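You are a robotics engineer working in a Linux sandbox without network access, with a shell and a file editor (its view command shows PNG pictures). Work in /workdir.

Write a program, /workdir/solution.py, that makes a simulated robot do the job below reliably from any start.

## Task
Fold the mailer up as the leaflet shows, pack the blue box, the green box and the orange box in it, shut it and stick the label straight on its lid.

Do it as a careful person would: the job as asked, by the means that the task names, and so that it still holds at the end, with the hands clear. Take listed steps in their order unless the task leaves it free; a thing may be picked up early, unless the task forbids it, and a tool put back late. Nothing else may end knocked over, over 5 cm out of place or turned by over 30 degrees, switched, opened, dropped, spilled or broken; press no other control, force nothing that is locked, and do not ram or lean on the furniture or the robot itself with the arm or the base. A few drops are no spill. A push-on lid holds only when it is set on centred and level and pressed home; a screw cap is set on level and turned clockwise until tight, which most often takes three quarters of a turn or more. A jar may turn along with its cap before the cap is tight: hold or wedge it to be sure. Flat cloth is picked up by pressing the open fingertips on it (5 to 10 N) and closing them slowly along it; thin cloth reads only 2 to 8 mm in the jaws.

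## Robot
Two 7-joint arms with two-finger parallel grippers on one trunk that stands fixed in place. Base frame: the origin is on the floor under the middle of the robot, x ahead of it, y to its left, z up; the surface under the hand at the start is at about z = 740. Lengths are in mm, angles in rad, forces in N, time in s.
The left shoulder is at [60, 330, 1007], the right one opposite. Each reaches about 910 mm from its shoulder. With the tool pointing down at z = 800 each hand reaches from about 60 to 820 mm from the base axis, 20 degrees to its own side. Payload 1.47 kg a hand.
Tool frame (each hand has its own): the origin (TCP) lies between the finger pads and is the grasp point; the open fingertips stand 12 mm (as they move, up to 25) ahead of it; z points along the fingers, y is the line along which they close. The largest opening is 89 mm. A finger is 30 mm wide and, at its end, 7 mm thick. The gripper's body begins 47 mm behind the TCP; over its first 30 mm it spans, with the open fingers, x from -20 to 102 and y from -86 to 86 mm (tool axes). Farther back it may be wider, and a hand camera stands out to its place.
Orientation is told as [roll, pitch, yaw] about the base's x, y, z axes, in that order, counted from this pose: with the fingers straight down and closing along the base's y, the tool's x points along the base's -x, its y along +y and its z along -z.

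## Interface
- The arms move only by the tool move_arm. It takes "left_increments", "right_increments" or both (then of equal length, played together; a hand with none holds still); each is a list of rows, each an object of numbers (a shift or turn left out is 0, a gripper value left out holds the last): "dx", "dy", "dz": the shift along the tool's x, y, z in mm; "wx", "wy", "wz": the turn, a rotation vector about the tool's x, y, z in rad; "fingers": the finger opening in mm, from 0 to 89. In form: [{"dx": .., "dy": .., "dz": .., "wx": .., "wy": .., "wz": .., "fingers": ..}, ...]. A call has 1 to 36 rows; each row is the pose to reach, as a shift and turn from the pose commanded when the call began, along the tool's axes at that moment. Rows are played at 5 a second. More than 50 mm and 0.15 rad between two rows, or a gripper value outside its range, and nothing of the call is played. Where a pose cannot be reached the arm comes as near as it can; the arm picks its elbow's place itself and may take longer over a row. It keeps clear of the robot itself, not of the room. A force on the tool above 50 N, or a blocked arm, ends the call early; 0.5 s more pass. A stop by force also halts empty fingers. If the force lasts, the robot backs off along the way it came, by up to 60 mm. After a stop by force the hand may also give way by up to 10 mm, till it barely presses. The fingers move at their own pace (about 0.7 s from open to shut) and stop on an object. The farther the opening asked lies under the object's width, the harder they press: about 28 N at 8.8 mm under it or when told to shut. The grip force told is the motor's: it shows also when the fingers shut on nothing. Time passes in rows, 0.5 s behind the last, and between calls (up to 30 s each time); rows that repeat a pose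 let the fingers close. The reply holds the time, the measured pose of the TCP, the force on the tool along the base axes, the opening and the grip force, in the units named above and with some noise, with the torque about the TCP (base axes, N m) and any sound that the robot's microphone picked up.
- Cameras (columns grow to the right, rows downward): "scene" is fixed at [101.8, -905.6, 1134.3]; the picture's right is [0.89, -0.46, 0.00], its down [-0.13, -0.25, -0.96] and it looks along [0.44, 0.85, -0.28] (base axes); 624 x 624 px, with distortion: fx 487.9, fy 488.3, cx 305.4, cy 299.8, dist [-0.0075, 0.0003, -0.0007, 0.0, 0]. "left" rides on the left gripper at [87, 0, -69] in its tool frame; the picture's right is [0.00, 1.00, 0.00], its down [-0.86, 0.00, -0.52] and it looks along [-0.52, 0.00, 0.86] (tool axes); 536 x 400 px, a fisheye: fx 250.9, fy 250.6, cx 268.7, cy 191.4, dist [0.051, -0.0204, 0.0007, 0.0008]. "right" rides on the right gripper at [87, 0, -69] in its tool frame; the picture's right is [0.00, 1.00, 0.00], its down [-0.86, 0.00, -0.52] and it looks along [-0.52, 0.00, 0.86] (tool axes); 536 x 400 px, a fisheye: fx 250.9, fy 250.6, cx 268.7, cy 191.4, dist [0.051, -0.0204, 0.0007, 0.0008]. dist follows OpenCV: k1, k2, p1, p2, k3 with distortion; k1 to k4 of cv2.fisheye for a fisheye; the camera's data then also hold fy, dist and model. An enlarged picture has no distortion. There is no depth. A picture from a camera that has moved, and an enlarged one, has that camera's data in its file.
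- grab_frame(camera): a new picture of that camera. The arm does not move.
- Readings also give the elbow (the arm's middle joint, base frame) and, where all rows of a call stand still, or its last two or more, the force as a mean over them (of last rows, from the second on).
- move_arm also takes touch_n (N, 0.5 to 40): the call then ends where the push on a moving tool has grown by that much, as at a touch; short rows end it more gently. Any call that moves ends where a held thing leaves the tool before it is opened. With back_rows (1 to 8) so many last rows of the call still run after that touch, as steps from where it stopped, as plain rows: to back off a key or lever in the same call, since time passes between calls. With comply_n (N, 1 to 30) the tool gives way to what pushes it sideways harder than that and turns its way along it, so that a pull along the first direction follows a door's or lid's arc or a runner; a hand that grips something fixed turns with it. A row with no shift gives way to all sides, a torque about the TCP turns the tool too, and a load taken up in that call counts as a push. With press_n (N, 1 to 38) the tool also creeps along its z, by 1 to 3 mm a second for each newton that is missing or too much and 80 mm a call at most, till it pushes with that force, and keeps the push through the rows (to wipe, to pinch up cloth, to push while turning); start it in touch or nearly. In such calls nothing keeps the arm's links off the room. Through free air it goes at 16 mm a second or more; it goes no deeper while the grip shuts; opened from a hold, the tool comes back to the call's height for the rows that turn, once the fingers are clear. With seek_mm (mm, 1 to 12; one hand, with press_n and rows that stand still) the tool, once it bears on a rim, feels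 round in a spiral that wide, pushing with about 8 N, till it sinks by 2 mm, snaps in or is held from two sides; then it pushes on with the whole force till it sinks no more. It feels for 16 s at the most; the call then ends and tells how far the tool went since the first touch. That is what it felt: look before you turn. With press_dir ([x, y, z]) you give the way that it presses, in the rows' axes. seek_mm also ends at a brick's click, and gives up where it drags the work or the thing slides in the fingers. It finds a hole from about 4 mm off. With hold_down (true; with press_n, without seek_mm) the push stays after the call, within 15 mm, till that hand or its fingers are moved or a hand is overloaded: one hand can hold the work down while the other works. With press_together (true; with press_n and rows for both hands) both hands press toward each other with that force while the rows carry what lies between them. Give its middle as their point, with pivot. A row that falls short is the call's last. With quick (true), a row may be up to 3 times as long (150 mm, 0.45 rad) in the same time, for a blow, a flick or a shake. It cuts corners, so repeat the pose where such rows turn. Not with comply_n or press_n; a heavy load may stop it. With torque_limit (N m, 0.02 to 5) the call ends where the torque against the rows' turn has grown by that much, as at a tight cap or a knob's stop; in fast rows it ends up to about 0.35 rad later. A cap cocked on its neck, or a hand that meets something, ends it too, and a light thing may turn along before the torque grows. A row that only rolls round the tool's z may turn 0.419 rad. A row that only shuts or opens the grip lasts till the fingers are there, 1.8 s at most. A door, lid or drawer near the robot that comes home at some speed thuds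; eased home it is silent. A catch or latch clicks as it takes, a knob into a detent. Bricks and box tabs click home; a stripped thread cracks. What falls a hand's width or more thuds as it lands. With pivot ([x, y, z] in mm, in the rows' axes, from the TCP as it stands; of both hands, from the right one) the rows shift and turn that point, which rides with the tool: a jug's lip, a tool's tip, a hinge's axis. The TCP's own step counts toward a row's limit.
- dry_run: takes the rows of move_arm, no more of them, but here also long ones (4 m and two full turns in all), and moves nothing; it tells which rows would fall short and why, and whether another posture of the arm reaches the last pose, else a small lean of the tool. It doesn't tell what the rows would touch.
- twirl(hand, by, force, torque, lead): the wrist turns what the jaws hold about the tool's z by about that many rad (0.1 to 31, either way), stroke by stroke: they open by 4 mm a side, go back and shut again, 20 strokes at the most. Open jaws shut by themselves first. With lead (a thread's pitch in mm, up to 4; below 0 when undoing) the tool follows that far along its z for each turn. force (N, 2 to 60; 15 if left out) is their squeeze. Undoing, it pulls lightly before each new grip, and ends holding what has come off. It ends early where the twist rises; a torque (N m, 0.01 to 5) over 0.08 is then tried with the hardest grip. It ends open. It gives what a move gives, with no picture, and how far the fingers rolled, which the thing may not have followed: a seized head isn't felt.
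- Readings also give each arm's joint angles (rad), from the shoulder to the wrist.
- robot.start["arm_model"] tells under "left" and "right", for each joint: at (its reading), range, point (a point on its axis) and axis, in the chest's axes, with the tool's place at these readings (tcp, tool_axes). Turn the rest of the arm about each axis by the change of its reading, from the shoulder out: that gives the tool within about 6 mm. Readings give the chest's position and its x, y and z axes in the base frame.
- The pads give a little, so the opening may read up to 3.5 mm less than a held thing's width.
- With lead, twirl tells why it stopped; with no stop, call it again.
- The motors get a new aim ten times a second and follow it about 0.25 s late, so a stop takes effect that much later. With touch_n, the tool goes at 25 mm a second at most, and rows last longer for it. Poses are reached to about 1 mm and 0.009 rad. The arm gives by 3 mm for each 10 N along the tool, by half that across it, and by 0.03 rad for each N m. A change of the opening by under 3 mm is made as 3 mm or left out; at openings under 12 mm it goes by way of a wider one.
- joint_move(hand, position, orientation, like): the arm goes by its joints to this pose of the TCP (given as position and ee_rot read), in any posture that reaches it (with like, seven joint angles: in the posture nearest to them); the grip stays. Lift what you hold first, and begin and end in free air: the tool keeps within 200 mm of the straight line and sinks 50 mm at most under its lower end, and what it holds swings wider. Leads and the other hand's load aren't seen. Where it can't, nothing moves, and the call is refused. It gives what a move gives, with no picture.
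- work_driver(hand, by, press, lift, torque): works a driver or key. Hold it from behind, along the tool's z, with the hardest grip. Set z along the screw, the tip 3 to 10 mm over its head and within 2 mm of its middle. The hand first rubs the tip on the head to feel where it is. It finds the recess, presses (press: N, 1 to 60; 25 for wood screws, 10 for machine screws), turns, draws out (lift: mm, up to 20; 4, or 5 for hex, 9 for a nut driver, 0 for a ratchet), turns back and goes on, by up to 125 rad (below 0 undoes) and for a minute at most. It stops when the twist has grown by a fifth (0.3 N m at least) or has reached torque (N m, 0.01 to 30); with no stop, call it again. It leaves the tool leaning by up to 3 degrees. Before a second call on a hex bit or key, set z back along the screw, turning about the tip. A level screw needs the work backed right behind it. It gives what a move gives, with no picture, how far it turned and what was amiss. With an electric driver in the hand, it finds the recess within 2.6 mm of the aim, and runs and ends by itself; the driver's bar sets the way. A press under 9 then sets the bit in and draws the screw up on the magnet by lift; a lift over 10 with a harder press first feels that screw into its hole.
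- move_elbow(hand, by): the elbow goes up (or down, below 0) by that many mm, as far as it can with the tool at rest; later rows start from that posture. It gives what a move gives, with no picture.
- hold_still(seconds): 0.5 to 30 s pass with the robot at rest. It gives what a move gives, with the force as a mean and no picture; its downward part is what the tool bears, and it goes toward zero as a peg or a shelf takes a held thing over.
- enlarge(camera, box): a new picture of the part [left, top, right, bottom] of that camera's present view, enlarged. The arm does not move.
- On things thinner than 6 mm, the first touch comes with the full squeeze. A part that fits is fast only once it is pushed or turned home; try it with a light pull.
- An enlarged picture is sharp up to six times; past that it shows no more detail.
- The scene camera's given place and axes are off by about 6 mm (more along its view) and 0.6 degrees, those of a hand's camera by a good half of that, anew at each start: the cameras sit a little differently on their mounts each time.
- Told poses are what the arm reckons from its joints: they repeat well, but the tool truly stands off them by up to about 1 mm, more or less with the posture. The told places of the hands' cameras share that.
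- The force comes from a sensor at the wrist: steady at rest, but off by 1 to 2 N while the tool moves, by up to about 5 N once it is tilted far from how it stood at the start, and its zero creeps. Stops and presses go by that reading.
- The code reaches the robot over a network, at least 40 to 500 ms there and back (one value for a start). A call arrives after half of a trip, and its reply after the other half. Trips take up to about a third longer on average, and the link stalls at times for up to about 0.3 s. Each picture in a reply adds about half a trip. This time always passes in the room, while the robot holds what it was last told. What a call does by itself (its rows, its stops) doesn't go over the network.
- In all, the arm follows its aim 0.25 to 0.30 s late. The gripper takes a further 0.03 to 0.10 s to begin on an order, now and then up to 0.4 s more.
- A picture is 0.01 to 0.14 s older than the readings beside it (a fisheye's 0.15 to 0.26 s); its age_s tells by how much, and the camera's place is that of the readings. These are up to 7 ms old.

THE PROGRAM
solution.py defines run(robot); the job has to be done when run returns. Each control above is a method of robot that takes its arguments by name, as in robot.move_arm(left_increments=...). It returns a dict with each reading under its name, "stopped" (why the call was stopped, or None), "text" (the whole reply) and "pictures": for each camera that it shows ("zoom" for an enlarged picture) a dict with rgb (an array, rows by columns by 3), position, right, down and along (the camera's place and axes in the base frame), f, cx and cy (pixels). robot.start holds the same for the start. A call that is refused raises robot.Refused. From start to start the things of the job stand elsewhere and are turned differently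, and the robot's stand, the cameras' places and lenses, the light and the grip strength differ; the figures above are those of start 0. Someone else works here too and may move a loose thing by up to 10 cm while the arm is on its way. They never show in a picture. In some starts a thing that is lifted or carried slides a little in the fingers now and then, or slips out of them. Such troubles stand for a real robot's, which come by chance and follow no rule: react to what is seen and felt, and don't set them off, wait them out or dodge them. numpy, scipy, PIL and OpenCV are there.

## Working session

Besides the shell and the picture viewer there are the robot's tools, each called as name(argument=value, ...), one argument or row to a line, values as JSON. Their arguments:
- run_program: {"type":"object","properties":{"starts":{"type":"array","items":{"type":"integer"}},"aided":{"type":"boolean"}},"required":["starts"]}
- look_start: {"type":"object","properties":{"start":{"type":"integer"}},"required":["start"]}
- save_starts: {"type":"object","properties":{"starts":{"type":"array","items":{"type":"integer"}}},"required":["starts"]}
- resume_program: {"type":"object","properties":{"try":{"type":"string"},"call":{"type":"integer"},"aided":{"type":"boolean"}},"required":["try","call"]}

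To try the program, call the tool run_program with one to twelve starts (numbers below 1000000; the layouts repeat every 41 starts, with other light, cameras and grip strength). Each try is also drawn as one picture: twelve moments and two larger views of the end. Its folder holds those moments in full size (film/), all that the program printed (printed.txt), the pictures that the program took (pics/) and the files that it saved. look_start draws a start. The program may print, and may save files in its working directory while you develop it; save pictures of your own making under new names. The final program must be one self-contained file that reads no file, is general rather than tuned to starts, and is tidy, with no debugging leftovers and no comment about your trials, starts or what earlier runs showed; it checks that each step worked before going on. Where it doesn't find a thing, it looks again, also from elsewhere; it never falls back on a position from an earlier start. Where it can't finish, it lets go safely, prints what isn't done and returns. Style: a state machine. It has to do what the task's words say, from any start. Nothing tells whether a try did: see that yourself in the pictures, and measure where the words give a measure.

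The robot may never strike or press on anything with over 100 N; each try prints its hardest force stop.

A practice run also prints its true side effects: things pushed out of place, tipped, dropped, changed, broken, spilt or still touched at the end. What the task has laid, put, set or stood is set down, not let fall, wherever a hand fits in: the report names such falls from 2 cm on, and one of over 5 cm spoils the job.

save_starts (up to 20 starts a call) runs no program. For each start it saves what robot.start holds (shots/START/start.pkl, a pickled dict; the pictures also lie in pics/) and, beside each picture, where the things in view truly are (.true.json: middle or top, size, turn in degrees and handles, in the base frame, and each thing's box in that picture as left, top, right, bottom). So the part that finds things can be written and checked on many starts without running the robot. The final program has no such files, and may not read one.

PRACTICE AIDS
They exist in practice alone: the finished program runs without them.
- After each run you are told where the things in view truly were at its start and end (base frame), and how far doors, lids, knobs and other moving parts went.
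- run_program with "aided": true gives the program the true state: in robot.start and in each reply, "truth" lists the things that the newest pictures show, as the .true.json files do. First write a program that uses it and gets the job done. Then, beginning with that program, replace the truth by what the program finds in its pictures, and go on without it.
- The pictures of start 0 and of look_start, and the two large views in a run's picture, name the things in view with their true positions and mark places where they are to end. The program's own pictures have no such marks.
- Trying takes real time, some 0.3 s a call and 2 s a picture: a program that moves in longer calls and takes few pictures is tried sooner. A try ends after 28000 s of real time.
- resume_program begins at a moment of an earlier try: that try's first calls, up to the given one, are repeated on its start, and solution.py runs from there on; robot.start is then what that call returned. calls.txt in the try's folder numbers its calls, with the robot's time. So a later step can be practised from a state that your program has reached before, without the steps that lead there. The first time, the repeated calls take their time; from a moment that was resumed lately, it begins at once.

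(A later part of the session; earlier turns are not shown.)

```bash
cd /workdir && cat dev/src/a_core.py
```

```text
"""Fold a one-piece mailer, pack three boxes in it, shut it and label it.

Lengths are in mm and angles in degrees (joint angles in rad). The table frame is the base
frame lowered onto the table top. The mailer frame has its origin under the middle of the
mailer's base, x to the right and y toward the lid; `side` is +1 for right and -1 for left.
"""
import copy
import itertools
import re
from contextlib import suppress
from typing import NamedTuple

import cv2
import numpy as np
from scipy.optimize import least_squares
from scipy.spatial.transform import Rotation

TABLE_Z = 740.0
TRAVEL_Z = 320.0
HAND = {1: 'right', -1: 'left'}
SIDE = {'right': 1, 'left': -1}
OTHER = {'right': 'left', 'left': 'right'}


class Trouble(Exception):
    """A step did not work out."""


class OutOfReach(Trouble):
    """An arm fell well short of a pose."""


# ---------------------------------------------------------------- geometry

def vec(*v):
    return np.array(v, float)


def sin(a):
    return np.sin(np.radians(a))


def cos(a):
    return np.cos(np.radians(a))


def wrap(a):
    return (a + 180) % 360 - 180


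def turn(axis, angle):
    return Rotation.from_rotvec(np.radians(angle) * np.asarray(axis, float)).as_matrix()


X, Y, Z = np.eye(3)
DOWN = np.diag([-1.0, 1, -1])


class Pose(NamedTuple):
    """Place and axes of a tool, and its finger opening."""
    p: np.ndarray
    R: np.ndarray
    gap: float

    def shift(self, *d):
        return self._replace(p=self.p + d)

    def up(self, d):
        return self.shift(0, 0, d)

    def above(self, z=TRAVEL_Z):
        return self.up(max(0, z - self.p[2]))

    def back(self, d):
        return self.shift(*-d * self.R[:, 2])

    def jaws(self, gap):
        return self._replace(gap=gap)

    def about(self, centre, R):
        return Pose(centre + R @ (self.p - centre), R @ self.R, self.gap)

    def on(self, side):
        """The pose itself for the right side, its mirror image for the left."""
        flip = np.diag([side, 1.0, 1])
        return Pose(flip @ self.p, flip @ self.R @ np.diag([1.0, side, 1]), self.gap)


class Frame(NamedTuple):
    """A frame that lies on the table."""
    x: float
    y: float
    yaw: float

    @property
    def R(self):
        return turn(Z, self.yaw)

    @property
    def origin(self):
        return vec(self.x, self.y, 0)

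    def points(self, points):
        return np.asarray(points, float) @ self.R.T + self.origin

    def local(self, points):
        return (points - self.origin) @ self.R

    def out(self, pose):
        return Pose(self.points(pose.p), self.R @ pose.R, pose.gap)

    def into(self, pose):
        return Pose(self.local(pose.p), self.R.T @ pose.R, pose.gap)

    def near(self, other, distance, angle):
        return np.hypot(self.x - other.x, self.y - other.y) < distance and abs(wrap(self.yaw - other.yaw)) < angle


TABLE = Frame(0, 0, 0)


def between(a, b, step, angle):
    """How many rows of at most that step and angle (rad) lead from pose a to pose b."""
    swing = Rotation.from_matrix(b.R @ a.R.T).magnitude()
    return max(1, int(np.ceil(max(np.linalg.norm(b.p - a.p) / step, swing / angle) - 1e-6)))


def blend(a, b, count):
    swing = Rotation.from_matrix(b.R @ a.R.T).as_rotvec()
    shares = np.arange(1, count + 1) / count
    return [Pose(a.p + (b.p - a.p) * k, Rotation.from_rotvec(swing * k).as_matrix() @ a.R, b.gap) for k in shares]


# ---------------------------------------------------------------- the gripper

def reach(gap):
    """How far the fingertips stand ahead of the TCP."""
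    return np.sqrt(55 ** 2 - (gap / 2 - 9.03) ** 2) - 30


def aim(camera, lean_x=0.0, lean_y=0.0):
    """Tool axes: fingers down, camera toward -x turned by `camera`, the hand's top leaning toward +x and +y."""
    return turn(X, -lean_y) @ turn(Y, lean_x) @ turn(Z, camera) @ DOWN


def leaning(bearing, lean, camera):
    """Tool axes with the hand's top leaning toward a bearing."""
    return turn((-sin(bearing), cos(bearing), 0), lean) @ turn(Z, camera) @ DOWN


def tips(point, R, gap=0.0, pad=None):
    """Pose with the middle between the fingertips at a point, or the tip of the pad that lies toward `pad`."""
    across = 0 if pad is None else np.sign(R[:, 1] @ pad) * gap / 2
    return Pose(point - R @ vec(0, across, reach(gap)), R, gap)


FINGERS = np.array([(sx * x, sy * y, -z) for sx in (1, -1) for sy in (1, -1) for x, y, z in
                    [(12, 6, 0)] + [(16, 6, z) for z in range(4, 46)] + [(8.5, 11.5, z) for z in range(5, 46)]])


def in_the_way(points, pose):
    """Whether any of the points lies in the room that the hand takes up at a pose."""
    x, y, z = ((points - pose.p) @ pose.R).T
    behind = reach(pose.gap) - z
    width = pose.gap / 2 + np.interp(behind, (0, 30, 50), (11, 16, 40))
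    return ((behind > 0) & (abs(y) < width) & (x < np.where(z < -42, 115, 20)) & (x > np.where(z < -75, -50, -22))).any()


def poke(point, normal, R):
    """Pose in which the shut fingers' ends touch the plane through a point; the normal looks at the hand."""
    ends = FINGERS[FINGERS[:, 2] >= -5] @ R.T
    return tips(point - normal * (ends @ normal).min(), R)


def stroke(edge, along, normal, depth, R):
    """Pose in which the shut fingers touch a flap's face, `depth` in from its free edge."""
    body = FINGERS @ R.T
    return tips(edge - along * depth + normal * (1.5 - (body[body @ along <= depth] @ normal).min()), R)


# ---------------------------------------------------------------- the arms

SHOULDER = vec(60, -330, 1007 - TABLE_Z)
JOINTS = np.array([(0, 0, 0), (0, 0, 0), (0, 0, 293), (52.5, 0, 293), (-25, 0, 635.5), (-25, 0, 635.5), (-101, 0, 732.5)])
TCP, TOOL_AXES = vec(-101, 0, 882.4), np.diag([-1.0, -1, 1])
LOWEST, HIGHEST = vec(-3.05, -2.02, -3.05, -0.05, -3.05, -1.65, -3.05), vec(3.05, 2.05, 3.05, 3.15, 3.05, 3.1, 3.05)
MIRROR = np.diag([1.0, -1, 1])
RADII = vec(*[60] * 3, *[55] * 9, *[48] * 3, 45, 45, 30)
SEEDS = np.array([(*upper, 2, *wrist, roll)
                  for upper in ((-1.1, 1, 1.3), (-0.4, 0.6, 1), (0.5, 0.3, 0), (1.3, 0.6, -0.8))
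                  for wrist in ((0, 0.8), (1.6, 0.9), (-1.6, 0.9), (1.6, -0.9), (-1.6, -0.9), (0, -0.6))
                  for roll in (-2, 0, 2)])


def chain(Q):
    """Tool place and axes, joint axes and joint points of the right arm, for each row of joint angles."""
    R, t = np.tile(np.eye(3), (len(Q), 1, 1)), SHOULDER
    axes, points = np.empty((2, len(Q), 7, 3))
    for i, joint in enumerate(JOINTS):
        k, u, v = (1, 2, 0) if i % 2 else (2, 0, 1)
        axes[:, i], points[:, i] = R[:, :, k], R @ joint + t
        c, s = np.cos(Q[:, i, None]), np.sin(Q[:, i, None])
        R[:, :, u], R[:, :, v] = R[:, :, u] * c + R[:, :, v] * s, R[:, :, v] * c - R[:, :, u] * s
        t = points[:, i] - R @ joint
    return R @ TCP + t, R @ TOOL_AXES, axes, points


def solve(Q, pose, rounds):
    """Bring each posture to the pose by the least joint motion; also tells by how much each falls short."""
    for i in range(rounds + 1):
        p, R, axes, points = chain(Q)
        error = np.c_[(pose.p - p) / 300, Rotation.from_matrix(pose.R @ R.transpose(0, 2, 1)).as_rotvec()]
        if i == rounds:
            return Q, 300 * np.linalg.norm(error, axis=1)
        J = np.concatenate([np.cross(axes, p[:, None] - points) / 300, axes], 2)
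        step = (J @ np.linalg.solve(J.transpose(0, 2, 1) @ J + 1e-3 * np.eye(6), error[..., None]))[..., 0]
        Q = np.clip(Q + step * np.minimum(1, 0.4 / (abs(step).max(1, keepdims=True) + 1e-9)), LOWEST, HIGHEST)


def balls(Q):
    """Centres of the balls (RADII) that stand for an arm, from its foot to its camera."""
    p, R, axes, points = chain(Q)
    shoulder, elbow, wrist = points[:, 0], points[:, 3], points[:, 4]
    bend, flange = wrist - 200 * axes[:, 4], points[:, 6] - 97 * axes[:, 6]
    links = ((shoulder - 267 * Z, shoulder, (0.3, 0.65, 1)), (shoulder, elbow, (0.3, 0.55, 0.8, 1)),
             (elbow, bend, (0.5, 1)), (bend, wrist, (0.33, 0.66, 1)), (flange, p, (0, 0.2, 0.4, 0.6)))
    centres = [a + (b - a) * k for a, b, shares in links for k in shares]
    return np.stack(centres + [p - 75 * R[:, :, 2], p + R @ vec(92, 0, -80)], 1)


def strain(Q, short, other):
    """How badly each posture suits: out of reach, near joint limits, itself, the other arm or the table."""
    def room(a, ra, b, rb):
        return (np.linalg.norm(a[:, :, None] - b[:, None], axis=-1) - ra[:, None] - rb).min((1, 2))

    def over(value, limit):
        return np.maximum(0, value - limit)

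    arm = balls(Q)
    own = room(arm[:, 10:], RADII[10:], arm[:, :6], RADII[:6])
    mate = room(arm[:, 3:14], RADII[3:14], other[None], RADII)
    height = (arm[:, 4:12, 2] - RADII[4:12]).min(1)
    return (np.minimum(short, 60) + 12 * over(0.35, np.minimum(Q - LOWEST, HIGHEST - Q)).sum(1)
            + over(40, own) / 5 + over(50, mate) / 8 + over(150, height) / 30
            + over(abs(Q[:, 2]), 1) / 2 + over(abs(Q[:, 4]), 1.2) / 2 + over(-0.4, Q[:, 1]) * 2 + over(0.75, Q[:, 3]) * 8)


def postures(hand, path, other, now=None):
    """Postures at the path's first pose and the strain of following it from each.

    `other` holds the other arm's joint angles. With `now`, the first posture is the one that rows lead to.
    """
    if hand == 'left':
        path = [Pose(MIRROR @ q.p, MIRROR @ q.R @ MIRROR, q.gap) for q in path]
    other = balls(np.array([other]))[0] @ MIRROR

    def follow(Q, poses):
        worst = np.zeros(len(Q))
        for a, b in zip([poses[0], *poses], poses):
            for pose in blend(a, b, between(a, b, 50, 0.2)):
                Q, short = solve(Q, pose, 4)
                worst = np.maximum(worst, strain(Q, short, other))
        return Q, worst

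    first, lead = solve(SEEDS, path[0], 30)[0], np.zeros(1)
    if now is not None:
        p, R, _, _ = chain(np.array([now]))
        led, lead = follow(np.array([now]), [Pose(p[0], R[0], 0), path[0]])
        first = np.vstack([led, first])
    cost = follow(first, path)[1]
    cost[0] = max(cost[0], lead[0])
    return first, cost


def overhead(hand, pose, z=TRAVEL_Z):
    """A pose of the table frame raised to a height, and drawn in where the arm would not reach that far."""
    pose = pose.above(z)
    out = pose.back(250).p - SHOULDER * (1, SIDE[hand], 1)
    length = np.hypot(*out[:2])
    excess = np.clip(length - np.sqrt(max(685 ** 2 - out[2] ** 2, 0)), 0, 120)
    return pose.shift(*-out[:2] * excess / length, 0)


REST = {hand: Pose(vec(340, -450 * side, TRAVEL_Z + 20), aim(0), 89) for hand, side in SIDE.items()}
RESTING = solve(SEEDS[-17:-16], REST['right'], 30)[0][0]


class Hands:
    """Moves the two hands through poses that are given in `frame`."""

    def __init__(self, robot):
        self.robot, self.frame = robot, TABLE
        self.reply = robot.start if 'left_position' in robot.start else robot.hold_still(seconds=0.5)
        self.aim = {hand: self.read(hand) for hand in OTHER}
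        self.trust = dict.fromkeys(OTHER, 2)
        self.clicks = 0

    def read(self, hand):
        """The measured pose in the table frame."""
        R = Rotation.from_euler('xyz', self.reply[hand + '_ee_rot']).as_matrix() @ DOWN
        return Pose(self.reply[hand + '_position'] - TABLE_Z * Z, R, self.gap(hand))

    def gap(self, hand):
        return self.reply[hand + '_finger_gap']

    def joints(self, hand):
        return self.reply[hand + '_joint angles']

    def force(self, hand):
        return self.frame.R.T @ self.reply[hand + '_contact_force']

    def at(self, hand):
        """The commanded pose."""
        return self.frame.into(self.aim[hand])

    def place(self, hand):
        """The measured pose."""
        return self.frame.into(self.read(hand))

    def adopt(self, hand, gap):
        self.aim[hand], self.trust[hand] = self.read(hand).jaws(gap), 0

    def track(self, hand):
        """Rows count from the commanded pose, which is never told: correct its estimate whenever the hand is free."""
        aim, now = self.aim[hand], self.read(hand)
        if np.linalg.norm(self.force(hand)) < 3:
            shift, swing = now.p - aim.p, Rotation.from_matrix(now.R @ aim.R.T).as_rotvec()
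            lost = np.linalg.norm(shift) > 4 or np.linalg.norm(swing) > 0.05
            if lost or now.p[2] > 100:
                self.trust[hand] = 1 if lost else min(self.trust[hand] + 1, 8)
                k = 1 / self.trust[hand]
                self.aim[hand] = Pose(aim.p + k * shift, Rotation.from_rotvec(k * swing).as_matrix() @ aim.R, aim.gap)

    def send(self, rows, **options):
        """One call of move_arm; tells how many rows were played, or 0 when a touch ended it."""
        for hand, poses in rows.items():
            p, R, _ = self.aim[hand]
            options[hand + '_increments'] = [
                dict(zip(('dx', 'dy', 'dz', 'wx', 'wy', 'wz', 'fingers'), map(float, (
                    *R.T @ (q.p - p), *Rotation.from_matrix(R.T @ q.R).as_rotvec(), np.clip(q.gap, 0, 89)))))
                for q in poses]
        self.reply = self.robot.move_arm(**options)
        text, stop = self.reply['text'], self.reply['stopped'] or ''
        short = re.search(r'out of reach.*?row (\d+).*?short by ([\d.]+) mm and ([\d.]+) rad', text)
        self.clicks += 'click' in text
        for hand in OTHER:
            if stop or (short and hand in rows):
                self.adopt(hand, rows.get(hand, [self.aim[hand]])[-1].gap)
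            elif hand in rows:
                self.aim[hand] = rows[hand][-1]
                self.track(hand)
        if 'left the tool' in stop:
            return int(stop.split('row ')[1].split()[0])
        if 'as was asked' in stop:
            return 0
        if stop:
            raise Trouble('the arm was stopped: ' + stop)
        if short and (float(short[2]) > 15 or float(short[3]) > 0.1):
            raise OutOfReach('the arm cannot reach')
        return int(short[1]) if short else len(poses)

    def play(self, paths, step=40, angle=0.13, **options):
        """Lead hands through their poses together; tells whether a touch ended it."""
        def rows_between(start, goal, step=step, angle=angle):
            count = max(between(start[hand], goal[hand], step, angle) for hand in goal)
            return [dict(zip(goal, poses)) for poses in zip(*(blend(start[hand], goal[hand], count) for hand in goal))]

        kept, rows = dict(self.aim), []
        for poses in zip(*paths.values()):
            rows += rows_between(rows[-1] if rows else kept, dict(zip(paths, map(self.frame.out, poses))))
        while rows:
            played = self.send({hand: [row[hand] for row in rows[:36]] for hand in rows[0]}, **options)
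            if not played:
                return True
            if self.reply['stopped']:
                rows = [{**kept, **row} for row in rows[played - 1:]]
                rows[:1] = rows_between(self.aim, rows[0])
            else:
                rows = rows[played:] and rows_between(self.aim, rows[played], 49, 0.145) + rows[played + 1:]
        return False

    def go(self, hand, *poses, **options):
        return self.play({hand: poses}, **options)

    def grip(self, hand, gap):
        """Set the fingers and tell their opening. Letting go also relaxes the arm where it stands."""
        letting_go = gap > self.gap(hand) > self.aim[hand].gap
        self.go(hand, *[self.at(hand).jaws(gap)] * 3)
        if letting_go:
            self.adopt(hand, gap)
        return self.gap(hand)

    def wait(self, seconds):
        self.reply = self.robot.hold_still(seconds=seconds)

    def effort(self, hand, path, other=RESTING):
        """The least strain with which a hand can follow a path, and the posture for it."""
        path = [self.frame.out(q) for q in path]
        Q, cost = postures(hand, [overhead(hand, path[0]), *path], other)
        return cost.min(), Q[cost.argmin()]

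    def over(self, hand, pose, z=TRAVEL_Z):
        return self.frame.into(overhead(hand, self.frame.out(pose), z))

    def jump(self, hand, pose, choices):
        """Go by the joints to a pose of the table frame, in the first of some postures to which there is a way."""
        for like in choices:
            with suppress(self.robot.Refused):
                self.reply = self.robot.joint_move(
                    hand=hand, position=(pose.p + TABLE_Z * Z).tolist(), like=like.tolist(),
                    orientation=Rotation.from_matrix(pose.R @ DOWN).as_euler('xyz').tolist())
                self.adopt(hand, self.aim[hand].gap)
                return True
        return False

    def rise(self, hand):
        if self.aim[hand].p[2] < TRAVEL_Z - 5:
            with suppress(OutOfReach):
                self.go(hand, *[self.over(hand, self.at(hand), z) for z in (130, TRAVEL_Z)], step=48)

    def fly(self, hand, pose, *later, afresh=False):
        """Go over the top to a pose, in a posture that suits the poses to come."""
        self.rise(hand)
        path = [self.frame.out(q) for q in (self.over(hand, pose), pose, *later)]
        Q, cost = postures(hand, path, self.joints(OTHER[hand]), self.joints(hand))
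        if afresh or cost[0] > cost.min() + 0.7 or between(self.aim[hand], path[0], np.inf, 2.8) > 1:
            choices = Q[1 + np.argsort(cost[1:])[:6]]
            if not self.jump(hand, path[0], choices) and (afresh or cost[0] > cost.min() + 4):
                with suppress(OutOfReach):
                    self.go(hand, self.frame.into(REST[hand]).jaws(self.aim[hand].gap))
                self.jump(hand, path[0], choices)
        try:
            self.go(hand, *[self.over(hand, pose, z) for z in (TRAVEL_Z, 130)], pose, step=48)
        except OutOfReach:
            if afresh:
                raise
            self.fly(hand, pose, *later, afresh=True)

    def feel(self, hand, pose, depth=4):
        """Come down on a surface; tells by how much it lies above the pose."""
        self.go(hand, pose.up(30), pose.up(5))
        self.go(hand, pose.up(-depth), step=1.5, touch_n=1.5)
        return self.place(hand).p[2] - pose.p[2]

    def press(self, hand, pose, push):
        """From a pose that about touches, bear on the work with about that force vector."""
        self.go(hand, pose.up(6), pose.up(6))
        idle, shift = self.force(hand), push / 3.5
        for _ in range(6):
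            self.go(hand, pose.shift(*shift), step=4)
            missing = push + self.force(hand) - idle
            if np.linalg.norm(missing) < 3.5:
                return
            shift += missing / 3
        if abs(missing[2]) > 8:
            raise Trouble('nothing bears the hand')
```

```bash
cd /workdir && cat dev/src/b_sight.py
```

```text
# ---------------------------------------------------------------- the mailer's blank

def rectangle(x0, x1, y0, y1):
    return [(x0, y0), (x1, y0), (x1, y1), (x0, y1)]


def make_panels():
    """name: (parent, point on the hinge, hinge axis, outline in the flat blank)."""
    ear = np.array([(90, 54.3), (133.5, 54.3), (137.5, 58.3), (137.5, 103.5), (112.5, 118), (90, 119.3)])
    wing = np.array([(82, 125), (91, 126), (100, 129), (113, 136), (126, 148), (143, 167), (143, 193), (82, 214)])
    inner = np.array([(171, -48.7), (239.5, -45.8), (239.5, 45.8), (171, 48.7)])
    tuck = [(-78, 222.1), (78, 222.1), (78, 270), (73, 281), (62, 286), (-62, 286), (-73, 281), (-78, 270)]
    panels = {'base': (None, (0, 0), X, rectangle(-93.2, 93.2, -51.5, 51.5)),
              'front': ('base', (0, -51.5), -X, rectangle(-90, 90, -122.2, -51.5)),
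              'back': ('base', (0, 51.5), X, rectangle(-90, 90, 51.5, 122.4)),
              'lid': ('back', (0, 122.4), X, rectangle(-82, 82, 122.4, 222.1)),
              'tuck': ('lid', (0, 222.1), X, tuck)}
    for side, hand in HAND.items():
        for name, parent, hinge, outline in (
                ('front ear', 'front', 90, ear * (1, -1)), ('back ear', 'back', 90, ear), ('wing', 'lid', 82, wing),
                ('outer', 'base', 93.2, rectangle(93.2, 164.3, -52.8, 52.8)),
                ('top', hand + ' outer', 164.3, rectangle(164.3, 171, -48.7, 48.7)), ('inner', hand + ' top', 171, inner)):
            panels[f'{hand} {name}'] = (parent, (side * hinge, 0), -side * Y, np.array(outline) * (side, 1))
    return panels


def sample_outline(outline, spacing=5):
    """Points along a convex outline, the outward normals there, and which of them are clear of the corners."""
    outline = np.c_[outline, np.full(len(outline), 1.5)]
    points, normals, clear = [], [], []
    for a, b in zip(outline, np.roll(outline, -1, 0)):
        length = np.linalg.norm(b - a)
        normal = np.cross(b - a, Z) / length
        for k in np.linspace(0, 1, int(length / spacing) + 1, endpoint=False):
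            points.append(a + (b - a) * k)
            normals.append(normal * np.sign(normal @ (a - outline.mean(0))))
            clear.append(min(k, 1 - k) * length > 3)
    return np.array(points), np.array(normals), np.array(clear)


PANELS = make_panels()
EDGES = {name: sample_outline(panel[3]) for name, panel in PANELS.items()}


def fold(angles):
    """Each panel's turn and shift from its place in the flat blank."""
    placed = {None: (np.eye(3), np.zeros(3))}
    for name, (parent, point, axis, _) in PANELS.items():
        R, t = placed[parent]
        if angles.get(name):
            hinge, bend = vec(*point, 1.5), turn(axis, angles[name])
            R, t = R @ bend, t + R @ (hinge - bend @ hinge)
        placed[name] = R, t
    return placed


def outlines(angles):
    placed = fold(angles)
    return {name: points @ placed[name][0].T + placed[name][1] for name, (points, _, _) in EDGES.items()}


# ---------------------------------------------------------------- pictures

CAMERA_PLACE = vec(87, 0, -69)
CAMERA_AXES = np.array([(0, 1, 0), (-0.855, 0, -0.518), (-0.518, 0, 0.855)])
MOUNT_SPREAD = vec(4, 4, 4, 0.006, 0.006, 0.006)


def lookup(image, pixels, fill=0):
    flat = pixels.reshape(-1, pixels.shape[-2], 2).astype(np.float32)
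    found = cv2.remap(image.astype(np.float32), flat, None, cv2.INTER_LINEAR, borderValue=fill)
    return found.reshape(pixels.shape[:-1])


class View:
    """A hand camera's picture, white-balanced on the gripper's own body and sorted by colour."""

    def __init__(self, picture, hand, gap, mount):
        self.hand, self.mount = hand, mount
        self.place = picture['position'] - TABLE_Z * Z
        self.axes = np.array([picture[key] for key in ('right', 'down', 'along')])
        self.focal, self.centre = vec(picture['f'], picture['fy']), vec(picture['cx'], picture['cy'])
        self.dist = picture['dist']
        rgb = cv2.GaussianBlur(picture['rgb'].astype(np.float32), (0, 0), 0.7) + 2
        body = rgb[-25:, 140:-140].reshape(-1, 3)
        log = np.log(rgb / np.median(body / body[:, 1:2], 0))
        self.grey = np.exp(log.mean(2))
        self.red, self.blue = log[..., 0] - log[..., 1], log[..., 2] - log[..., 1]
        self.valid = self.open_field(gap)
        self.table = self.coloured((-0.36, -0.035), (-0.1, 0.22))
        self.level = np.median(self.grey[self.table]) if self.table.any() else 100
        self.table &= (self.grey > 0.45 * self.level) & (self.grey < 1.7 * self.level)
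        self.card = self.coloured((-0.03, 0.42), (-0.6, -0.15))

    def coloured(self, red, blue):
        return self.valid & (self.red > red[0]) & (self.red < red[1]) & (self.blue > blue[0]) & (self.blue < blue[1])

    def open_field(self, gap):
        """The part of the picture that neither the lens's rim nor the gripper hides."""
        mask = np.zeros(self.grey.shape, np.uint8)
        cv2.circle(mask, tuple(self.centre.astype(int).tolist()), 285, 1, -1)
        tip = reach(gap)
        parts = [[(x, side * y, z) for x in (-17, 17) for y, z in (
            (gap / 2 - 1, tip + 1), (gap / 2 + 13, tip + 1), (gap / 2 + 14, tip - 30), (gap / 2 - 1, tip - 50),
            (gap / 2 + 36, tip - 50), (gap / 2 + 36, -70), (12, -70))] for side in (1, -1)]
        parts.append([(x, y, z) for x in (-22, 22) for y in np.linspace(-50, 50, 7) for z in (-45, -90)])
        for part in parts:
            pixels = self.lens((np.array(part) - CAMERA_PLACE) @ CAMERA_AXES.T)
            cv2.fillConvexPoly(mask, cv2.convexHull(pixels.astype(np.int32)), 0)
        return mask > 0

    def lens(self, rays):
        radius = np.hypot(rays[..., 0], rays[..., 1]) + 1e-9
        angle = np.minimum(np.arctan2(radius, rays[..., 2]), 1.7)
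        bent = angle * np.polyval([*self.dist[::-1], 1], angle ** 2)
        return rays[..., :2] * (bent / radius)[..., None] * self.focal + self.centre

    def project(self, points, mount=None):
        """Pixels of points in the table frame; `mount` corrects the camera's told place and axes."""
        mount = self.mount if mount is None else mount
        rays = (points - self.place) @ self.axes.T - mount[:3]
        return self.lens(rays - np.cross(mount[3:], rays))

    def moved(self, origin, R):
        """The same picture, with places told in another frame."""
        view = copy.copy(self)
        view.place, view.axes = (self.place - origin) @ R, self.axes @ R
        return view

    def flat(self, image, grid, z=0.0):
        """An image's values at a grid of places on a level plane."""
        return lookup(image, self.project(grid + z * Z))


class Map:
    """A square grid over the table."""

    def __init__(self, x0, x1, y0, y1, cell):
        self.corner, self.cell = vec(x0, y0), cell
        x, y = np.meshgrid(np.arange(x0, x1, cell), np.arange(y0, y1, cell))
        self.grid = np.stack([x, y, 0 * x], -1).astype(float)

    def cells(self, points):
        return (points[..., :2] - self.corner) / self.cell

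    def paint(self, polygons):
        image = np.zeros(self.grid.shape[:2], np.uint8)
        for polygon in polygons:
            cv2.fillPoly(image, [np.round(self.cells(polygon) * 16).astype(np.int32)], 1, shift=4)
        return image

    def match(self, evidence, stencil, yaws):
        """The frame at which a stencil (a function of the yaw, centred) best fits the evidence, and its score."""
        best = -np.inf, None
        for yaw in yaws:
            kernel = stencil(yaw).astype(np.float32)
            score = cv2.filter2D(evidence.astype(np.float32), -1, kernel / abs(kernel).sum(), borderType=cv2.BORDER_CONSTANT)
            if score.max() > best[0]:
                best = score.max(), Frame(*self.grid.reshape(-1, 3)[score.argmax(), :2], yaw)
        return best


def crossings(profile, offsets, level):
    """Where each profile (a row) falls through its level, nearest to offset 0; nan where it does not."""
    high = profile - level
    falls = (high[:, :-1] > 0) & (high[:, 1:] <= 0)
    spots = offsets[:-1] + (offsets[1] - offsets[0]) * high[:, :-1] / np.where(falls, high[:, :-1] - high[:, 1:], 1)
    spots = np.where(falls, spots, np.inf)
    found = spots[np.arange(len(spots)), abs(spots).argmin(1)]
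    return np.where(np.isfinite(found), found, np.nan)


def unit(v):
    return v / (np.linalg.norm(v, axis=-1, keepdims=True) + 1e-9)


# ---------------------------------------------------------------- finding the mailer

AROUND = Map(-400, 401, -400, 401, 5)


def shadow(area, eye, shapes):
    """The cells of a map that shapes hide from an eye."""
    return area.paint([eye + (p - eye) * eye[2] / np.maximum(eye[2] - p[:, 2:], 80) for p in shapes])


def spot_mailer(views, angles, guess=None, anyhow=False):
    """How well the mailer shows and its rough place, from its silhouette as the cameras throw it on the table."""
    area = Map(100, 950, -600, 600, 5)
    evidence = np.clip(sum(view.flat(2.0 * view.card - view.valid, area.grid) for view in views), -1, 1)
    shapes = list(outlines(angles).values())
    eye = views[0].place - (guess or Frame(*views[0].place[:2], 0)).origin

    def stencil(yaw):
        inside = shadow(AROUND, eye, [shape @ turn(Z, yaw).T for shape in shapes])
        ring = cv2.dilate(inside, np.ones((9, 9), np.uint8)) - inside
        return inside / inside.sum() - ring / ring.sum()

    return area.match(evidence, stencil, np.arange(-180, 180, 4) if anyhow or not guess else guess.yaw + np.arange(-24, 25, 3))


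def telltale(eye, angles, other):
    """Cells round the mailer that it hides from an eye only at these angles (+1), or only at the other ones (-1)."""
    a, b = (shadow(AROUND, eye, outlines(each).values()) for each in (angles, other))
    only_a, only_b = (cv2.erode(np.uint8(cells), np.ones((3, 3), np.uint8)) for cells in (a > b, b > a))
    return only_a - only_b.astype(float)


def agreement(view, frame, sign):
    """From -1 to 1, how well a picture bears out telltale cells."""
    card = view.flat(2.0 * view.card - view.valid, frame.points(AROUND.grid))
    return (card * sign).sum() / (abs(sign).sum() + 1)


def mailer_edges(view, frame, angles, span):
    """Points of the blank that show against the table, with where the picture has them and their normals there."""
    placed, found = fold(angles), []
    cover = np.zeros(view.card.shape, np.uint8)
    for shape in outlines(angles).values():
        cv2.fillPoly(cover, [np.round(view.project(frame.points(shape)) * 16).astype(np.int32)], 1, shift=4)
    offsets = np.arange(-span, span + 0.1, 0.5)
    for name, (points, normals, clear) in EDGES.items():
        R, t = placed[name]

        def pixels(p):
            return view.project(frame.points(p @ R.T + t))

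        points, normals = points[clear], normals[clear]
        middle = pixels(points)
        along = unit(pixels(points + np.cross(normals, Z)) - middle)
        out = np.c_[along[:, 1], -along[:, 0]]
        out *= np.sign(((pixels(points + normals) - middle) * out).sum(1))[:, None]
        points = points + 1.5 * Z * np.sign(((pixels(points + Z) - middle) * out).sum(1))[:, None]
        middle = pixels(points)
        spot = crossings(lookup(view.red - view.blue, middle[:, None] + offsets[:, None] * out[:, None]), offsets, 0.2)
        edge = middle + np.nan_to_num(spot)[:, None] * out
        good = (np.isfinite(spot) & (lookup(cover, middle + 3 * out) + lookup(cover, middle + 6 * out) == 0)
                & (lookup(view.card, edge - 3.5 * out) > 0.5) & (lookup(view.table, edge + 4 * out) > 0.3))
        if good.any():
            found.append((view, name, points[good], edge[good], out[good]))
    return found


def fit_mailer(views, frame, angles, free=(), calibrate=False):
    """Refine the mailer's place, the `free` hinge angles and, if asked, the cameras' mounts, on its edges.

    Gives the place, the angles and the number of edge points that agree.
    """
    mounts = {view.hand: view.mount for view in views} if calibrate else {}
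    expected = vec(*[angles.get(name, 0) for name in free])
    state = np.r_[frame, 0, expected, np.ravel(list(mounts.values()))]

    def unpack(state):
        return (Frame(*state[:3]), {**angles, **dict(zip(free, state[4:]))},
                dict(zip(mounts, state[4 + len(free):].reshape(-1, 6))))

    def misses(state, edges):
        frame, angles, trial = unpack(state)
        placed, errors = fold(angles), []
        for view in views:
            mine = [edge for edge in edges if edge[0] is view]
            if mine:
                points = np.vstack([p @ placed[name][0].T + placed[name][1] for _, name, p, _, _ in mine])
                seen, out = (np.vstack([edge[i] for edge in mine]) for i in (3, 4))
                errors.append(((view.project(frame.points(points), trial.get(view.hand)) - seen) * out).sum(1) + state[3])
        return np.concatenate(errors)

    def residuals(state, edges, scale):
        errors = misses(state, edges) / scale
        return np.r_[np.sign(errors) * np.sqrt(np.log1p(errors ** 2)), 3 * state[3], (state[4:4 + len(free)] - expected) / 15,
                     (state[4 + len(free):].reshape(-1, 6) / MOUNT_SPREAD).ravel()]

    for span, scale in ((14, 4), (8, 2), (5, 1), (3.5, 0.7)):
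        edges = [edge for view in views for edge in mailer_edges(view, *unpack(state)[:2], span)]
        if sum(len(edge[2]) for edge in edges) < 20:
            return frame, angles, 0
        state = least_squares(residuals, state, args=(edges, scale), x_scale='jac', max_nfev=12).x
        for hand, mount in unpack(state)[2].items():
            mounts[hand][:] = mount
    return (*unpack(state)[:2], int((abs(misses(state, edges)) < 1.2).sum()))


def outlook(target, bearing, elevation, distance):
    return target + distance * vec(cos(bearing) * cos(elevation), sin(bearing) * cos(elevation), sin(elevation))


def looking(target, bearing, elevation, distance):
    """Pose whose camera looks at a target from a bearing, with the open fingers on the far side."""
    R = leaning(bearing, 58.8 - elevation, bearing - 180)
    return Pose(outlook(target, bearing, elevation, distance) - R @ CAMERA_PLACE, R, 89)


# ---------------------------------------------------------------- finding the boxes, the label and free room

BOXES = {'green': (vec(70, 40, 16), (-0.6, -0.8)),
         'orange': (vec(60, 38, 16), (1.0, 0.0)),
         'blue': (vec(84, 42, 17), (-0.5, 0.87))}
TINT_ON_CARD = {'green': 0.3, 'orange': 0.38, 'blue': 0.15}
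LABEL_Z = 60.0
BEARINGS = np.array([(cos(a), sin(a)) for a in range(0, 360, 15)])


def patches(image, area):
    """The places of each box-sized patch that stands out of an image at some level."""
    for level in (0.12, 0.19, 0.27, 0.36):
        mask = cv2.morphologyEx((image > level).astype(np.uint8), cv2.MORPH_OPEN, np.ones((2, 2), np.uint8))
        for bridge in (24, 16):
            joined = cv2.dilate(mask, np.ones((int(bridge / area.cell),) * 2, np.uint8))
            _, blobs, stats, _ = cv2.connectedComponentsWithStats(joined)
            for blob in np.flatnonzero((stats[:, 4] * area.cell ** 2 > 2500) & (stats[:, 4] * area.cell ** 2 < 12000)):
                points = area.grid[(blobs == blob) & (mask > 0)][:, :2] - area.cell / 2
                if len(points) * area.cell ** 2 > 500:
                    yield points


def tint(view, name):
    """How strongly each pixel has a box's colour."""
    red, blue = BOXES[name][1]
    return view.valid * (red * view.red + blue * view.blue)


def spot_box(view, name, area):
    """How well a box shows (lower is better), its frame and its extents there: it may lie on a long side."""
    size, level, best = BOXES[name][0], 12, (np.inf, None, None)
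    band = np.array([(x, y, size[2]) for x in range(-24, 25, 4) for y in (-4, 0, 4)])
    for points in patches(view.flat(tint(view, name), area.grid, level), area):
        support = (points @ BEARINGS.T).max(0) + area.cell / 2
        centre, sides, slant = cv2.minAreaRect(points.astype(np.float32))
        for extents in (size, size[[0, 2, 1]]):
            corners = np.array(list(itertools.product((-0.5, 0.5), (-0.5, 0.5), (0, 1)))) * extents

            def misses(state):
                rays = Frame(*state[:3]).points(corners) - view.place
                thrown = view.place + rays * (level - view.place[2]) / rays[:, 2:]
                return np.r_[(thrown[:, :2] @ BEARINGS.T).max(0) + state[3] - support, 2.5 * state[3]]

            fit = least_squares(misses, (*centre, slant + 90 * (sides[1] > sides[0]), 0), max_nfev=10)
            frame = Frame(*fit.x[:3])
            white = np.median(lookup(np.hypot(view.red, view.blue), view.project(frame.points(band)))) < 0.15
            error = np.sqrt(np.mean(fit.fun ** 2)) + (0 if white and extents is size else 1.5)
            if error < best[0]:
                best = error, frame, extents
    return best


def boxes_inside(view, mailer):
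    """The boxes that show in the tray."""
    floor = Map(-84, 85, -48, 49, 2)
    return [name for name, level in TINT_ON_CARD.items()
            if (view.flat(tint(view, name), mailer.points(floor.grid), 20) > level).sum() * floor.cell ** 2 > 400]


def spot_label(view, area, level=LABEL_Z, yaw=None):
    """The frame of the label (y from the barcode to the address) that lies at a level, at about a yaw; or None."""
    white = view.coloured((-0.09, 0.12), (-0.14, 0.1)) & (view.grey > 1.25 * view.level)
    stamp = Map(-60, 61, -60, 61, area.cell)

    def stencil(yaw):
        x, y, _ = np.moveaxis(stamp.grid @ turn(Z, yaw), -1, 0)
        paper, code = (abs(x) < 28) & (abs(y) < 38), (abs(x) < 18) & (abs(y + 20) < 7)
        margin = paper & ((abs(x) > 22) | (abs(y + 6) < 4) | (abs(y + 35) < 3) | (abs(y - 23) < 3))
        ring = ~paper & (abs(x) < 36) & (y > -46) & ((y < 38) | ((y < 44) & (abs(x) > 23)))
        return margin / margin.sum() - 0.8 * ring / ring.sum() - 0.2 * code / code.sum()

    yaws = np.arange(-180, 180, 6) if yaw is None else yaw + np.arange(-48, 49, 6)
    score, frame = area.match(view.flat(white, area.grid, level), stencil, yaws)
    if score < 0.3:
        return None
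    points, normals, clear = sample_outline(rectangle(-28, 28, -38, 38), 2.5)
    keep = clear & ((points[:, 1] < 37) | (abs(points[:, 0]) > 22))
    points, normals = points[keep] * (1, 1, 0) + level * Z, normals[keep]
    for span in (7, 4):
        offsets = np.arange(-span, span + 0.1, 0.25)
        profile = lookup(view.grey, view.project(frame.points(points[:, None] + offsets[:, None] * normals[:, None])))
        bright, dark = profile[:, :len(offsets) // 2 + 4].max(1), profile[:, -1]
        spot = crossings(profile, offsets, (bright + dark)[:, None] / 2)
        good = np.isfinite(spot) & (bright > 1.2 * dark)
        if good.sum() < 30:
            return None
        seen = frame.points(points[good] + spot[good, None] * normals[good])
        fit = least_squares(lambda v: ((Frame(*v[:3]).local(seen) - points[good]) * normals[good]).sum(1) - v[3],
                            (*frame, 0), loss='cauchy', f_scale=0.5)
        frame = Frame(*fit.x[:3])
    return frame if (abs(fit.fun) < 1).sum() >= 30 else None


def footprint(frame, x0, x1, y0, y1):
    return frame.points([(*corner, 0) for corner in rectangle(x0, x1, y0, y1)])


def box_footprint(frame, extents, margin=0):
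    x, y = extents[:2] / 2 + margin
    return footprint(frame, -x, x, -y, y)


def box_outline(frame, extents):
    return sample_outline(box_footprint(frame, extents)[:, :2])[0]


ROOM = Map(100, 1000, -700, 700, 5)


def distances(blocked):
    """For each cell of ROOM, how far the nearest blocked cell is."""
    return ROOM.cell * cv2.distanceTransform((blocked == 0).astype(np.uint8), cv2.DIST_L2, 5)


def obstacles(views, loose, label):
    """Cells of ROOM that hold something other than bare table and the `loose` footprints.

    Near the robot the pictures show what lies below the table's edge, so there only the trunk and the feeder count.
    """
    bare, seen = (sum(view.flat(getattr(view, kind), ROOM.grid) for view in views) for kind in ('table', 'valid'))
    known = cv2.dilate(ROOM.paint(loose), np.ones((5, 5), np.uint8))
    blocked = (bare <= 0.34 * seen) & (known == 0) & (ROOM.grid[..., 0] > 380)
    blocked = cv2.morphologyEx(blocked.astype(np.uint8), cv2.MORPH_OPEN, np.ones((2, 2), np.uint8))
    return blocked | ROOM.paint([footprint(label, -38, 38, -38, 115)]) | (ROOM.grid[..., 0] < 180)
```

```bash
cd /workdir && cat dev/src/c_plan.py
```

```text
# ---------------------------------------------------------------- poses at the mailer, told for its right side

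class Flap(NamedTuple):
    """A flap that lies flat: a point of its hinge, the bearing of its free edge, its length, the camera's turn."""
    hinge: tuple
    bearing: float
    length: float
    camera: float

    @property
    def out(self):
        return vec(cos(self.bearing), sin(self.bearing), 0)

    def along(self, angle):
        return self.out * cos(angle) + Z * sin(angle)

    def under(self, angle):
        return self.out * sin(angle) - Z * cos(angle)

    def hooked(self, angle, lean, bite):
        """An open finger's pad bears on the free edge."""
        return tips(vec(*self.hinge, 0) + self.along(angle) * (self.length - bite),
                    leaning(self.bearing, lean, self.camera), 70, self.out)

    def pushed(self, angle, lean):
        """The shut fingers bear on the underside."""
        R, low = leaning(self.bearing, lean, self.camera), self.lowest
        edge = vec(*self.hinge, 1.5) + self.along(angle) * self.length + 1.5 * self.under(angle)
        depth = np.interp(angle, (low, low + 30), (14, 21))
        if angle + lean < 90:
            return tips(edge + depth * R[:, 2] + self.along(-lean) * np.interp(angle + lean, (45, 75), (8.5, 11.5)), R)
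        return poke(edge - self.along(angle) * depth, self.under(angle), R)

    def entry(self, lean):
        """The shut fingers stand just outside the raised edge."""
        return self.pushed(self.lowest, lean).shift(*10 * self.out)

    @property
    def lowest(self):
        """The angle from which shut fingers get under the edge."""
        return np.degrees(np.arcsin(19 / self.length))

    @property
    def handle(self):
        """The fingers hold the flap upright."""
        return tips(vec(*self.hinge, self.length - 23.5), aim(self.camera))


class Fold(NamedTuple):
    """How a flat flap is folded: card springs back, so it is bent far past the angle at which it is to rest."""
    flap: Flap
    bite: float
    leans: tuple
    bend: float
    dwell: float
    rest: float
    held_at: tuple
    holds: tuple


FOLDS = {'front': Fold(Flap((40, -51.5), -90, 71, 180), 10, (20, 8), 144, 8, 86, (-30, 30), ((135, 0), (90, 0), (180, 270))),
         'tuck': Fold(Flap((30, 222.1), 90, 64, 180), 10, (8,), 120, 0, 59, (-40, 160), ((225, 0), (225, 90), (270, 180))),
         'back ear': Fold(Flap((90, 81), 0, 47.5, 90), 6, (26,), 170, 2, 90, (-20, 20), ((180, 0), (180, 270)))}
BACK_HINGE, LID_HINGE, TUCK_HINGE = vec(0, 51.5, 1.5), vec(0, 51.5, 72.4), vec(0, 51.5, 172.1)


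def front_grip(angle):
    return tips(vec(40, -51.5 - 46 * cos(angle), 1.5 + 46 * sin(angle)), aim(180, 15, angle - 90))


def round_front_ear(angle, clear=1.5):
    """Upright shut fingers behind the ear of the standing front wall."""
    normal, R = vec(sin(angle), -cos(angle), 0), aim(90)
    return tips(vec(90 + 34 * cos(angle), -51.5 + 34 * sin(angle), 32) + normal * (clear - (FINGERS @ R.T @ normal).min()), R)


def tuck_grip(back):
    """The upright tuck flap as a handle for the lid and the back wall, which stand at an angle."""
    return FOLDS['tuck'].flap.handle.shift(0, 170.6 * (cos(back) - 1), 170.6 * sin(back))


def back_ear_grip(back):
    return tips(vec(90, 29, 26), aim(90, 0, -26)).about(BACK_HINGE, turn(X, back - 90))


def under_strip(x, z):
    return tips(vec(x, 12, z), aim(90, 35))


def behind_strip(angle):
    """Shut fingers raise the straight side strip."""
    point = vec(93.2 + 134 * cos(angle), 12, 1.5 + 134 * sin(angle))
    return tips(point + np.interp(angle, (10, 55), (16, 6)) * vec(sin(angle), 0, -cos(angle)), aim(90, 35, -26 * angle / 80))


def on_inner_wall(angle):
    """Shut fingers bend the inner wall over the top of the upright outer wall."""
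    normal = vec(cos(angle), 0, sin(angle))
    point = vec(93.2 - 6.7 * sin(angle / 2) - 48 * sin(angle), 12, 72.6 + 6.7 * cos(angle / 2) + 48 * cos(angle))
    return poke(point + 1.5 * normal, normal, aim(90, np.interp(angle, (0, 90), (35, 0)), -26))


def over_side(x, z, outer=97):
    """One pad on the inner wall, the other outside the outer wall."""
    return tips(vec(x, 16, z), aim(90, 0, -26), outer - x, -X)


def side_grip(y, z, lean):
    return tips(vec(90, y, z), aim(90, 0, -lean))


def behind_tuck(angle):
    along, normal = vec(0, -sin(angle), cos(angle)), vec(0, cos(angle), sin(angle))
    return stroke(TUCK_HINGE + 35 * X + 64 * along, along, normal, 16, aim(90, 10, -np.interp(angle, (30, 150), (0, 42))))


def behind_wing(angle, clear=0):
    along, normal = vec(cos(angle), -sin(angle), 0), vec(sin(angle), cos(angle), 0)
    return stroke(vec(82, 51.5, 125) + 61 * along + clear * normal, along, normal, 18, leaning(-30, 75, -30))


def on_rim(depth):
    return tips(vec(90.5, 22, 74 - depth), aim(90, 55), 30, -X)


def lid_point(angle, distance):
    """A point of the lid's outer face; the upright lid has the angle 0."""
    return LID_HINGE + turn(X, angle) @ vec(0, 1.5, distance)


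def behind_lid(point, lean, gap):
    return tips(point, aim(180, 0, lean), gap, Y)


def astride_lid(angle):
    """One pad on the lid, the other on the tuck flap, which is bent in so far that it clears the front wall."""
    on_lid = lid_point(angle, np.interp(angle, (0, 45), (78, 65)))
    on_tuck = LID_HINGE + turn(X, angle) @ (99.7 * Z + turn(X, 114) @ vec(0, 1.5, 40))
    span = on_lid - on_tuck
    return behind_lid(on_lid, -np.degrees(np.arctan2(span[2], span[1])), np.linalg.norm(span))


def on_lid(angle):
    """One pad stays on the lid while the jaws open bit by bit, so that the other passes out over the front wall."""
    point, gap = lid_point(angle, 65), min(47 + 1.5 * (angle - 64), 71)
    return behind_lid(point, -max(12, np.degrees(np.arcsin((point[2] - 79) / gap))), gap)


# ---------------------------------------------------------------- poses at a box and at the label, in their frames

SQUEEZE = 7
LABEL_SPOT, LID_Z = Frame(20, 0, 0), 72.0


def box_grip(extents):
    """Across the box's width, leaning toward the camera so that the hand clears the upright lid."""
    return tips(vec(0, 0, extents[2] - 12), aim(0, -12), extents[1]).jaws(extents[1] - SQUEEZE)


def box_grips(frame, extents):
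    return [frame._replace(yaw=frame.yaw + flip).out(box_grip(extents)) for flip in (0, 180)]


def opened(grip, play=16):
    return grip.jaws(min(grip.gap + SQUEEZE + play, 89))


def way_aside(grip, down):
    """A way for a box: the grip, poses in the air, the pose in which it comes down and that in which it is left."""
    return [grip, grip.up(30), down.up(30), down, down]


def way_in(grip, extents, mailer, middle, slot):
    """Over the tray's side, down near its middle, and along its floor to a slot, where the hand leans off the wall."""
    tilt = -18 * np.sign(slot)
    entry = Frame(middle, 2, 90).out(box_grip(extents))
    down = Frame(slot, 2, 90).out(box_grip(extents).about(0 * Z, turn(X, tilt)).up(extents[1] / 2 * abs(sin(tilt))))
    beside = entry.shift(300 * np.sign(mailer.local(grip.p)[0]), 0, 110)
    return [grip, grip.up(30), *map(mailer.out, (beside, entry.up(110), entry, down))]


def stays_clear(way, mailer, angles):
    """Whether the hand can take a box and set off with it without touching the raised parts of the mailer."""
    points = mailer.points(np.vstack(list(outlines(angles).values())))
    poses = [way[0].up(40).jaws(89), opened(way[0]), *blend(way[1], way[2], 12)]
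    return not any(in_the_way(points[points[:, 2] > 10], pose) for pose in poses)


def label_grip(camera, swing):
    """On the label's overhanging end, with the hand swung round in the label's plane."""
    R = turn(X, 90) @ turn(Y, swing) @ turn(Z, camera) @ DOWN
    return tips(vec(0, -27 - 8 * abs(sin(swing)), LABEL_Z), R)


def label_pick(grip):
    """Come in with the pads tilted, so that they bend the free end up, and peel the label off its feeder."""
    grip = grip.about(vec(0, -15, LABEL_Z), turn(X, -25))
    return [grip.shift(*step) for step in ((0, -40, 40), (0, -30, -4), (0, 0, -4), (0, 0, 0), (0, -2, 16), (0, -6, 46), (0, -24, 100))]


def label_lay(grip, pitch):
    """Lower the held label till its far end bears on the lid, and draw the fingers off its near end."""
    down = grip.about(vec(0, 38, LABEL_Z), turn(X, -pitch)).up(LID_Z - LABEL_Z - 3)
    off = down.shift(0, -32 * cos(pitch), 32 * sin(pitch))
    return [LABEL_SPOT.out(pose) for pose in (down.up(60), down.up(10), down, off, off.shift(0, -60, 40))]


# ---------------------------------------------------------------- room to work

PIVOT = vec(0, 45, 0)
BLANK = list(outlines({}).values())
BLANK_POINTS = np.vstack(BLANK)[::3]


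def clearance(room, points):
    return lookup(room, ROOM.cells(np.atleast_2d(points)))


def work_place(room):
    """Where the blank is folded: lid away from the robot, within reach of both hands, with room beside the strips."""
    hands = sample_outline(rectangle(-350, 350, -95, 55), 15)[0]
    points = np.vstack([BLANK_POINTS, hands[hands[:, 0] > 0], hands * (0.8, 1, 1), (30, 330, 0)])
    places = [Frame(403, y, -90) for y in range(95, 250, 10)]
    return max(places, key=lambda place: min(clearance(room, place.points(points)).min(), 12) - place.y / 200)


def tray_places(room):
    """Where the tray may stand while it is packed; the first place is the best, and the mailer is shut there."""
    def space(place):
        return clearance(room, place.points((93, 0, 0)))[0]

    best = max((Frame(460, y, -90) for y in range(30, 81, 10)), key=lambda place: min(space(place), 110) - place.y / 200)
    others = [Frame(best.x + x, best.y + y, -90) for x in (0, 30, 60) for y in range(-100, 81, 20)]
    return [best] + sorted((place for place in others if space(place) > 20), key=lambda place: np.hypot(*(place.origin - best.origin)[:2]))


def route(start, goal, room):
    """Frames that slide and turn the flat blank to a goal, well clear of everything fixed."""
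    def frames(via, swing, shares):
        knots = np.c_[[ends[0], via, via, ends[1]], start.yaw + swing * vec(0, *shares, 1)]
        gone = np.r_[0, np.cumsum(np.linalg.norm(np.diff(knots, axis=0) * (1, 1, 4.5), axis=1) + 1e-3)]
        steps = np.linspace(0, gone[-1], int(gone[-1] / 30) + 2)
        pivots = [Frame(*pivot) for pivot in zip(*(np.interp(steps, gone, column) for column in knots.T))]
        return [Frame(*pivot.points(-PIVOT)[:2], pivot.yaw) for pivot in pivots]

    def cost(path):
        points = np.array([frame.points(BLANK_POINTS) for frame in path])
        near = np.maximum(0, 30 - clearance(room, points).min(1))
        return len(path) + (near ** 2).sum() / 40 + np.maximum(0, points[..., 1].max() - 340) / 10

    ends = [frame.points(PIVOT)[:2] for frame in (start, goal)]
    short = wrap(goal.yaw - start.yaw)
    vias = [np.mean(ends, 0), *itertools.product(range(440, 561, 60), range(-40, 201, 60))]
    swings = [short, short - 360 * np.sign(short)] if abs(short) > 100 else [short]
    return min((frames(via, swing, shares) for via in vias for swing in swings
                for shares in ((0.5, 0.5), (0, 1), (0, 0), (1, 1), (0.2, 0.8))), key=cost)


def swept(path):
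    """Distances from all that the blank and the fingers pass over on a route and at its end."""
    start, goal = path[0], path[-1]
    shapes = [frame.points(shape) for frame in path for shape in BLANK]
    shapes += [footprint(start, -75, 75, -165, 330), footprint(goal, -290, 290, -130, 125), footprint(goal, -140, 140, -165, 330)]
    return distances(np.max([ROOM.paint([shape]) for shape in shapes], 0))


def parking_place(used, room, others, more):
    """A frame at which a box is out of the way and easy to take up again, if possible with room left for `more`."""
    def spread(places, count):
        for place in places:
            if not count or spread(places[(abs(places - place) >= (110, 70)).any(1)], count - 1) is not None:
                return place
        return None

    x, y, _ = np.moveaxis(ROOM.grid, -1, 0)
    regions = cv2.connectedComponents(((room > 20) & (x > 385)).astype(np.uint8))[1]
    table = regions == np.bincount(regions[(used == 0) & (regions > 0)]).argmax()
    free = table & (used > 12) & (ROOM.paint([box_footprint(*box, 26) for box in others]) == 0)
    fits = cv2.erode(free.astype(np.uint8), np.ones((9, 17), np.uint8)) & (np.hypot(x - 60, y - 330) < 680)
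    places = ROOM.grid[::2, ::2][fits[::2, ::2] > 0][:, :2]
    places = places[np.argsort(np.linalg.norm(places - (600, 300), axis=1))]
    for count in range(more, -1, -1):
        place = spread(places, count)
        if place is not None:
            return Frame(*place, 0)
    raise Trouble('there is no room to put a box aside')
```

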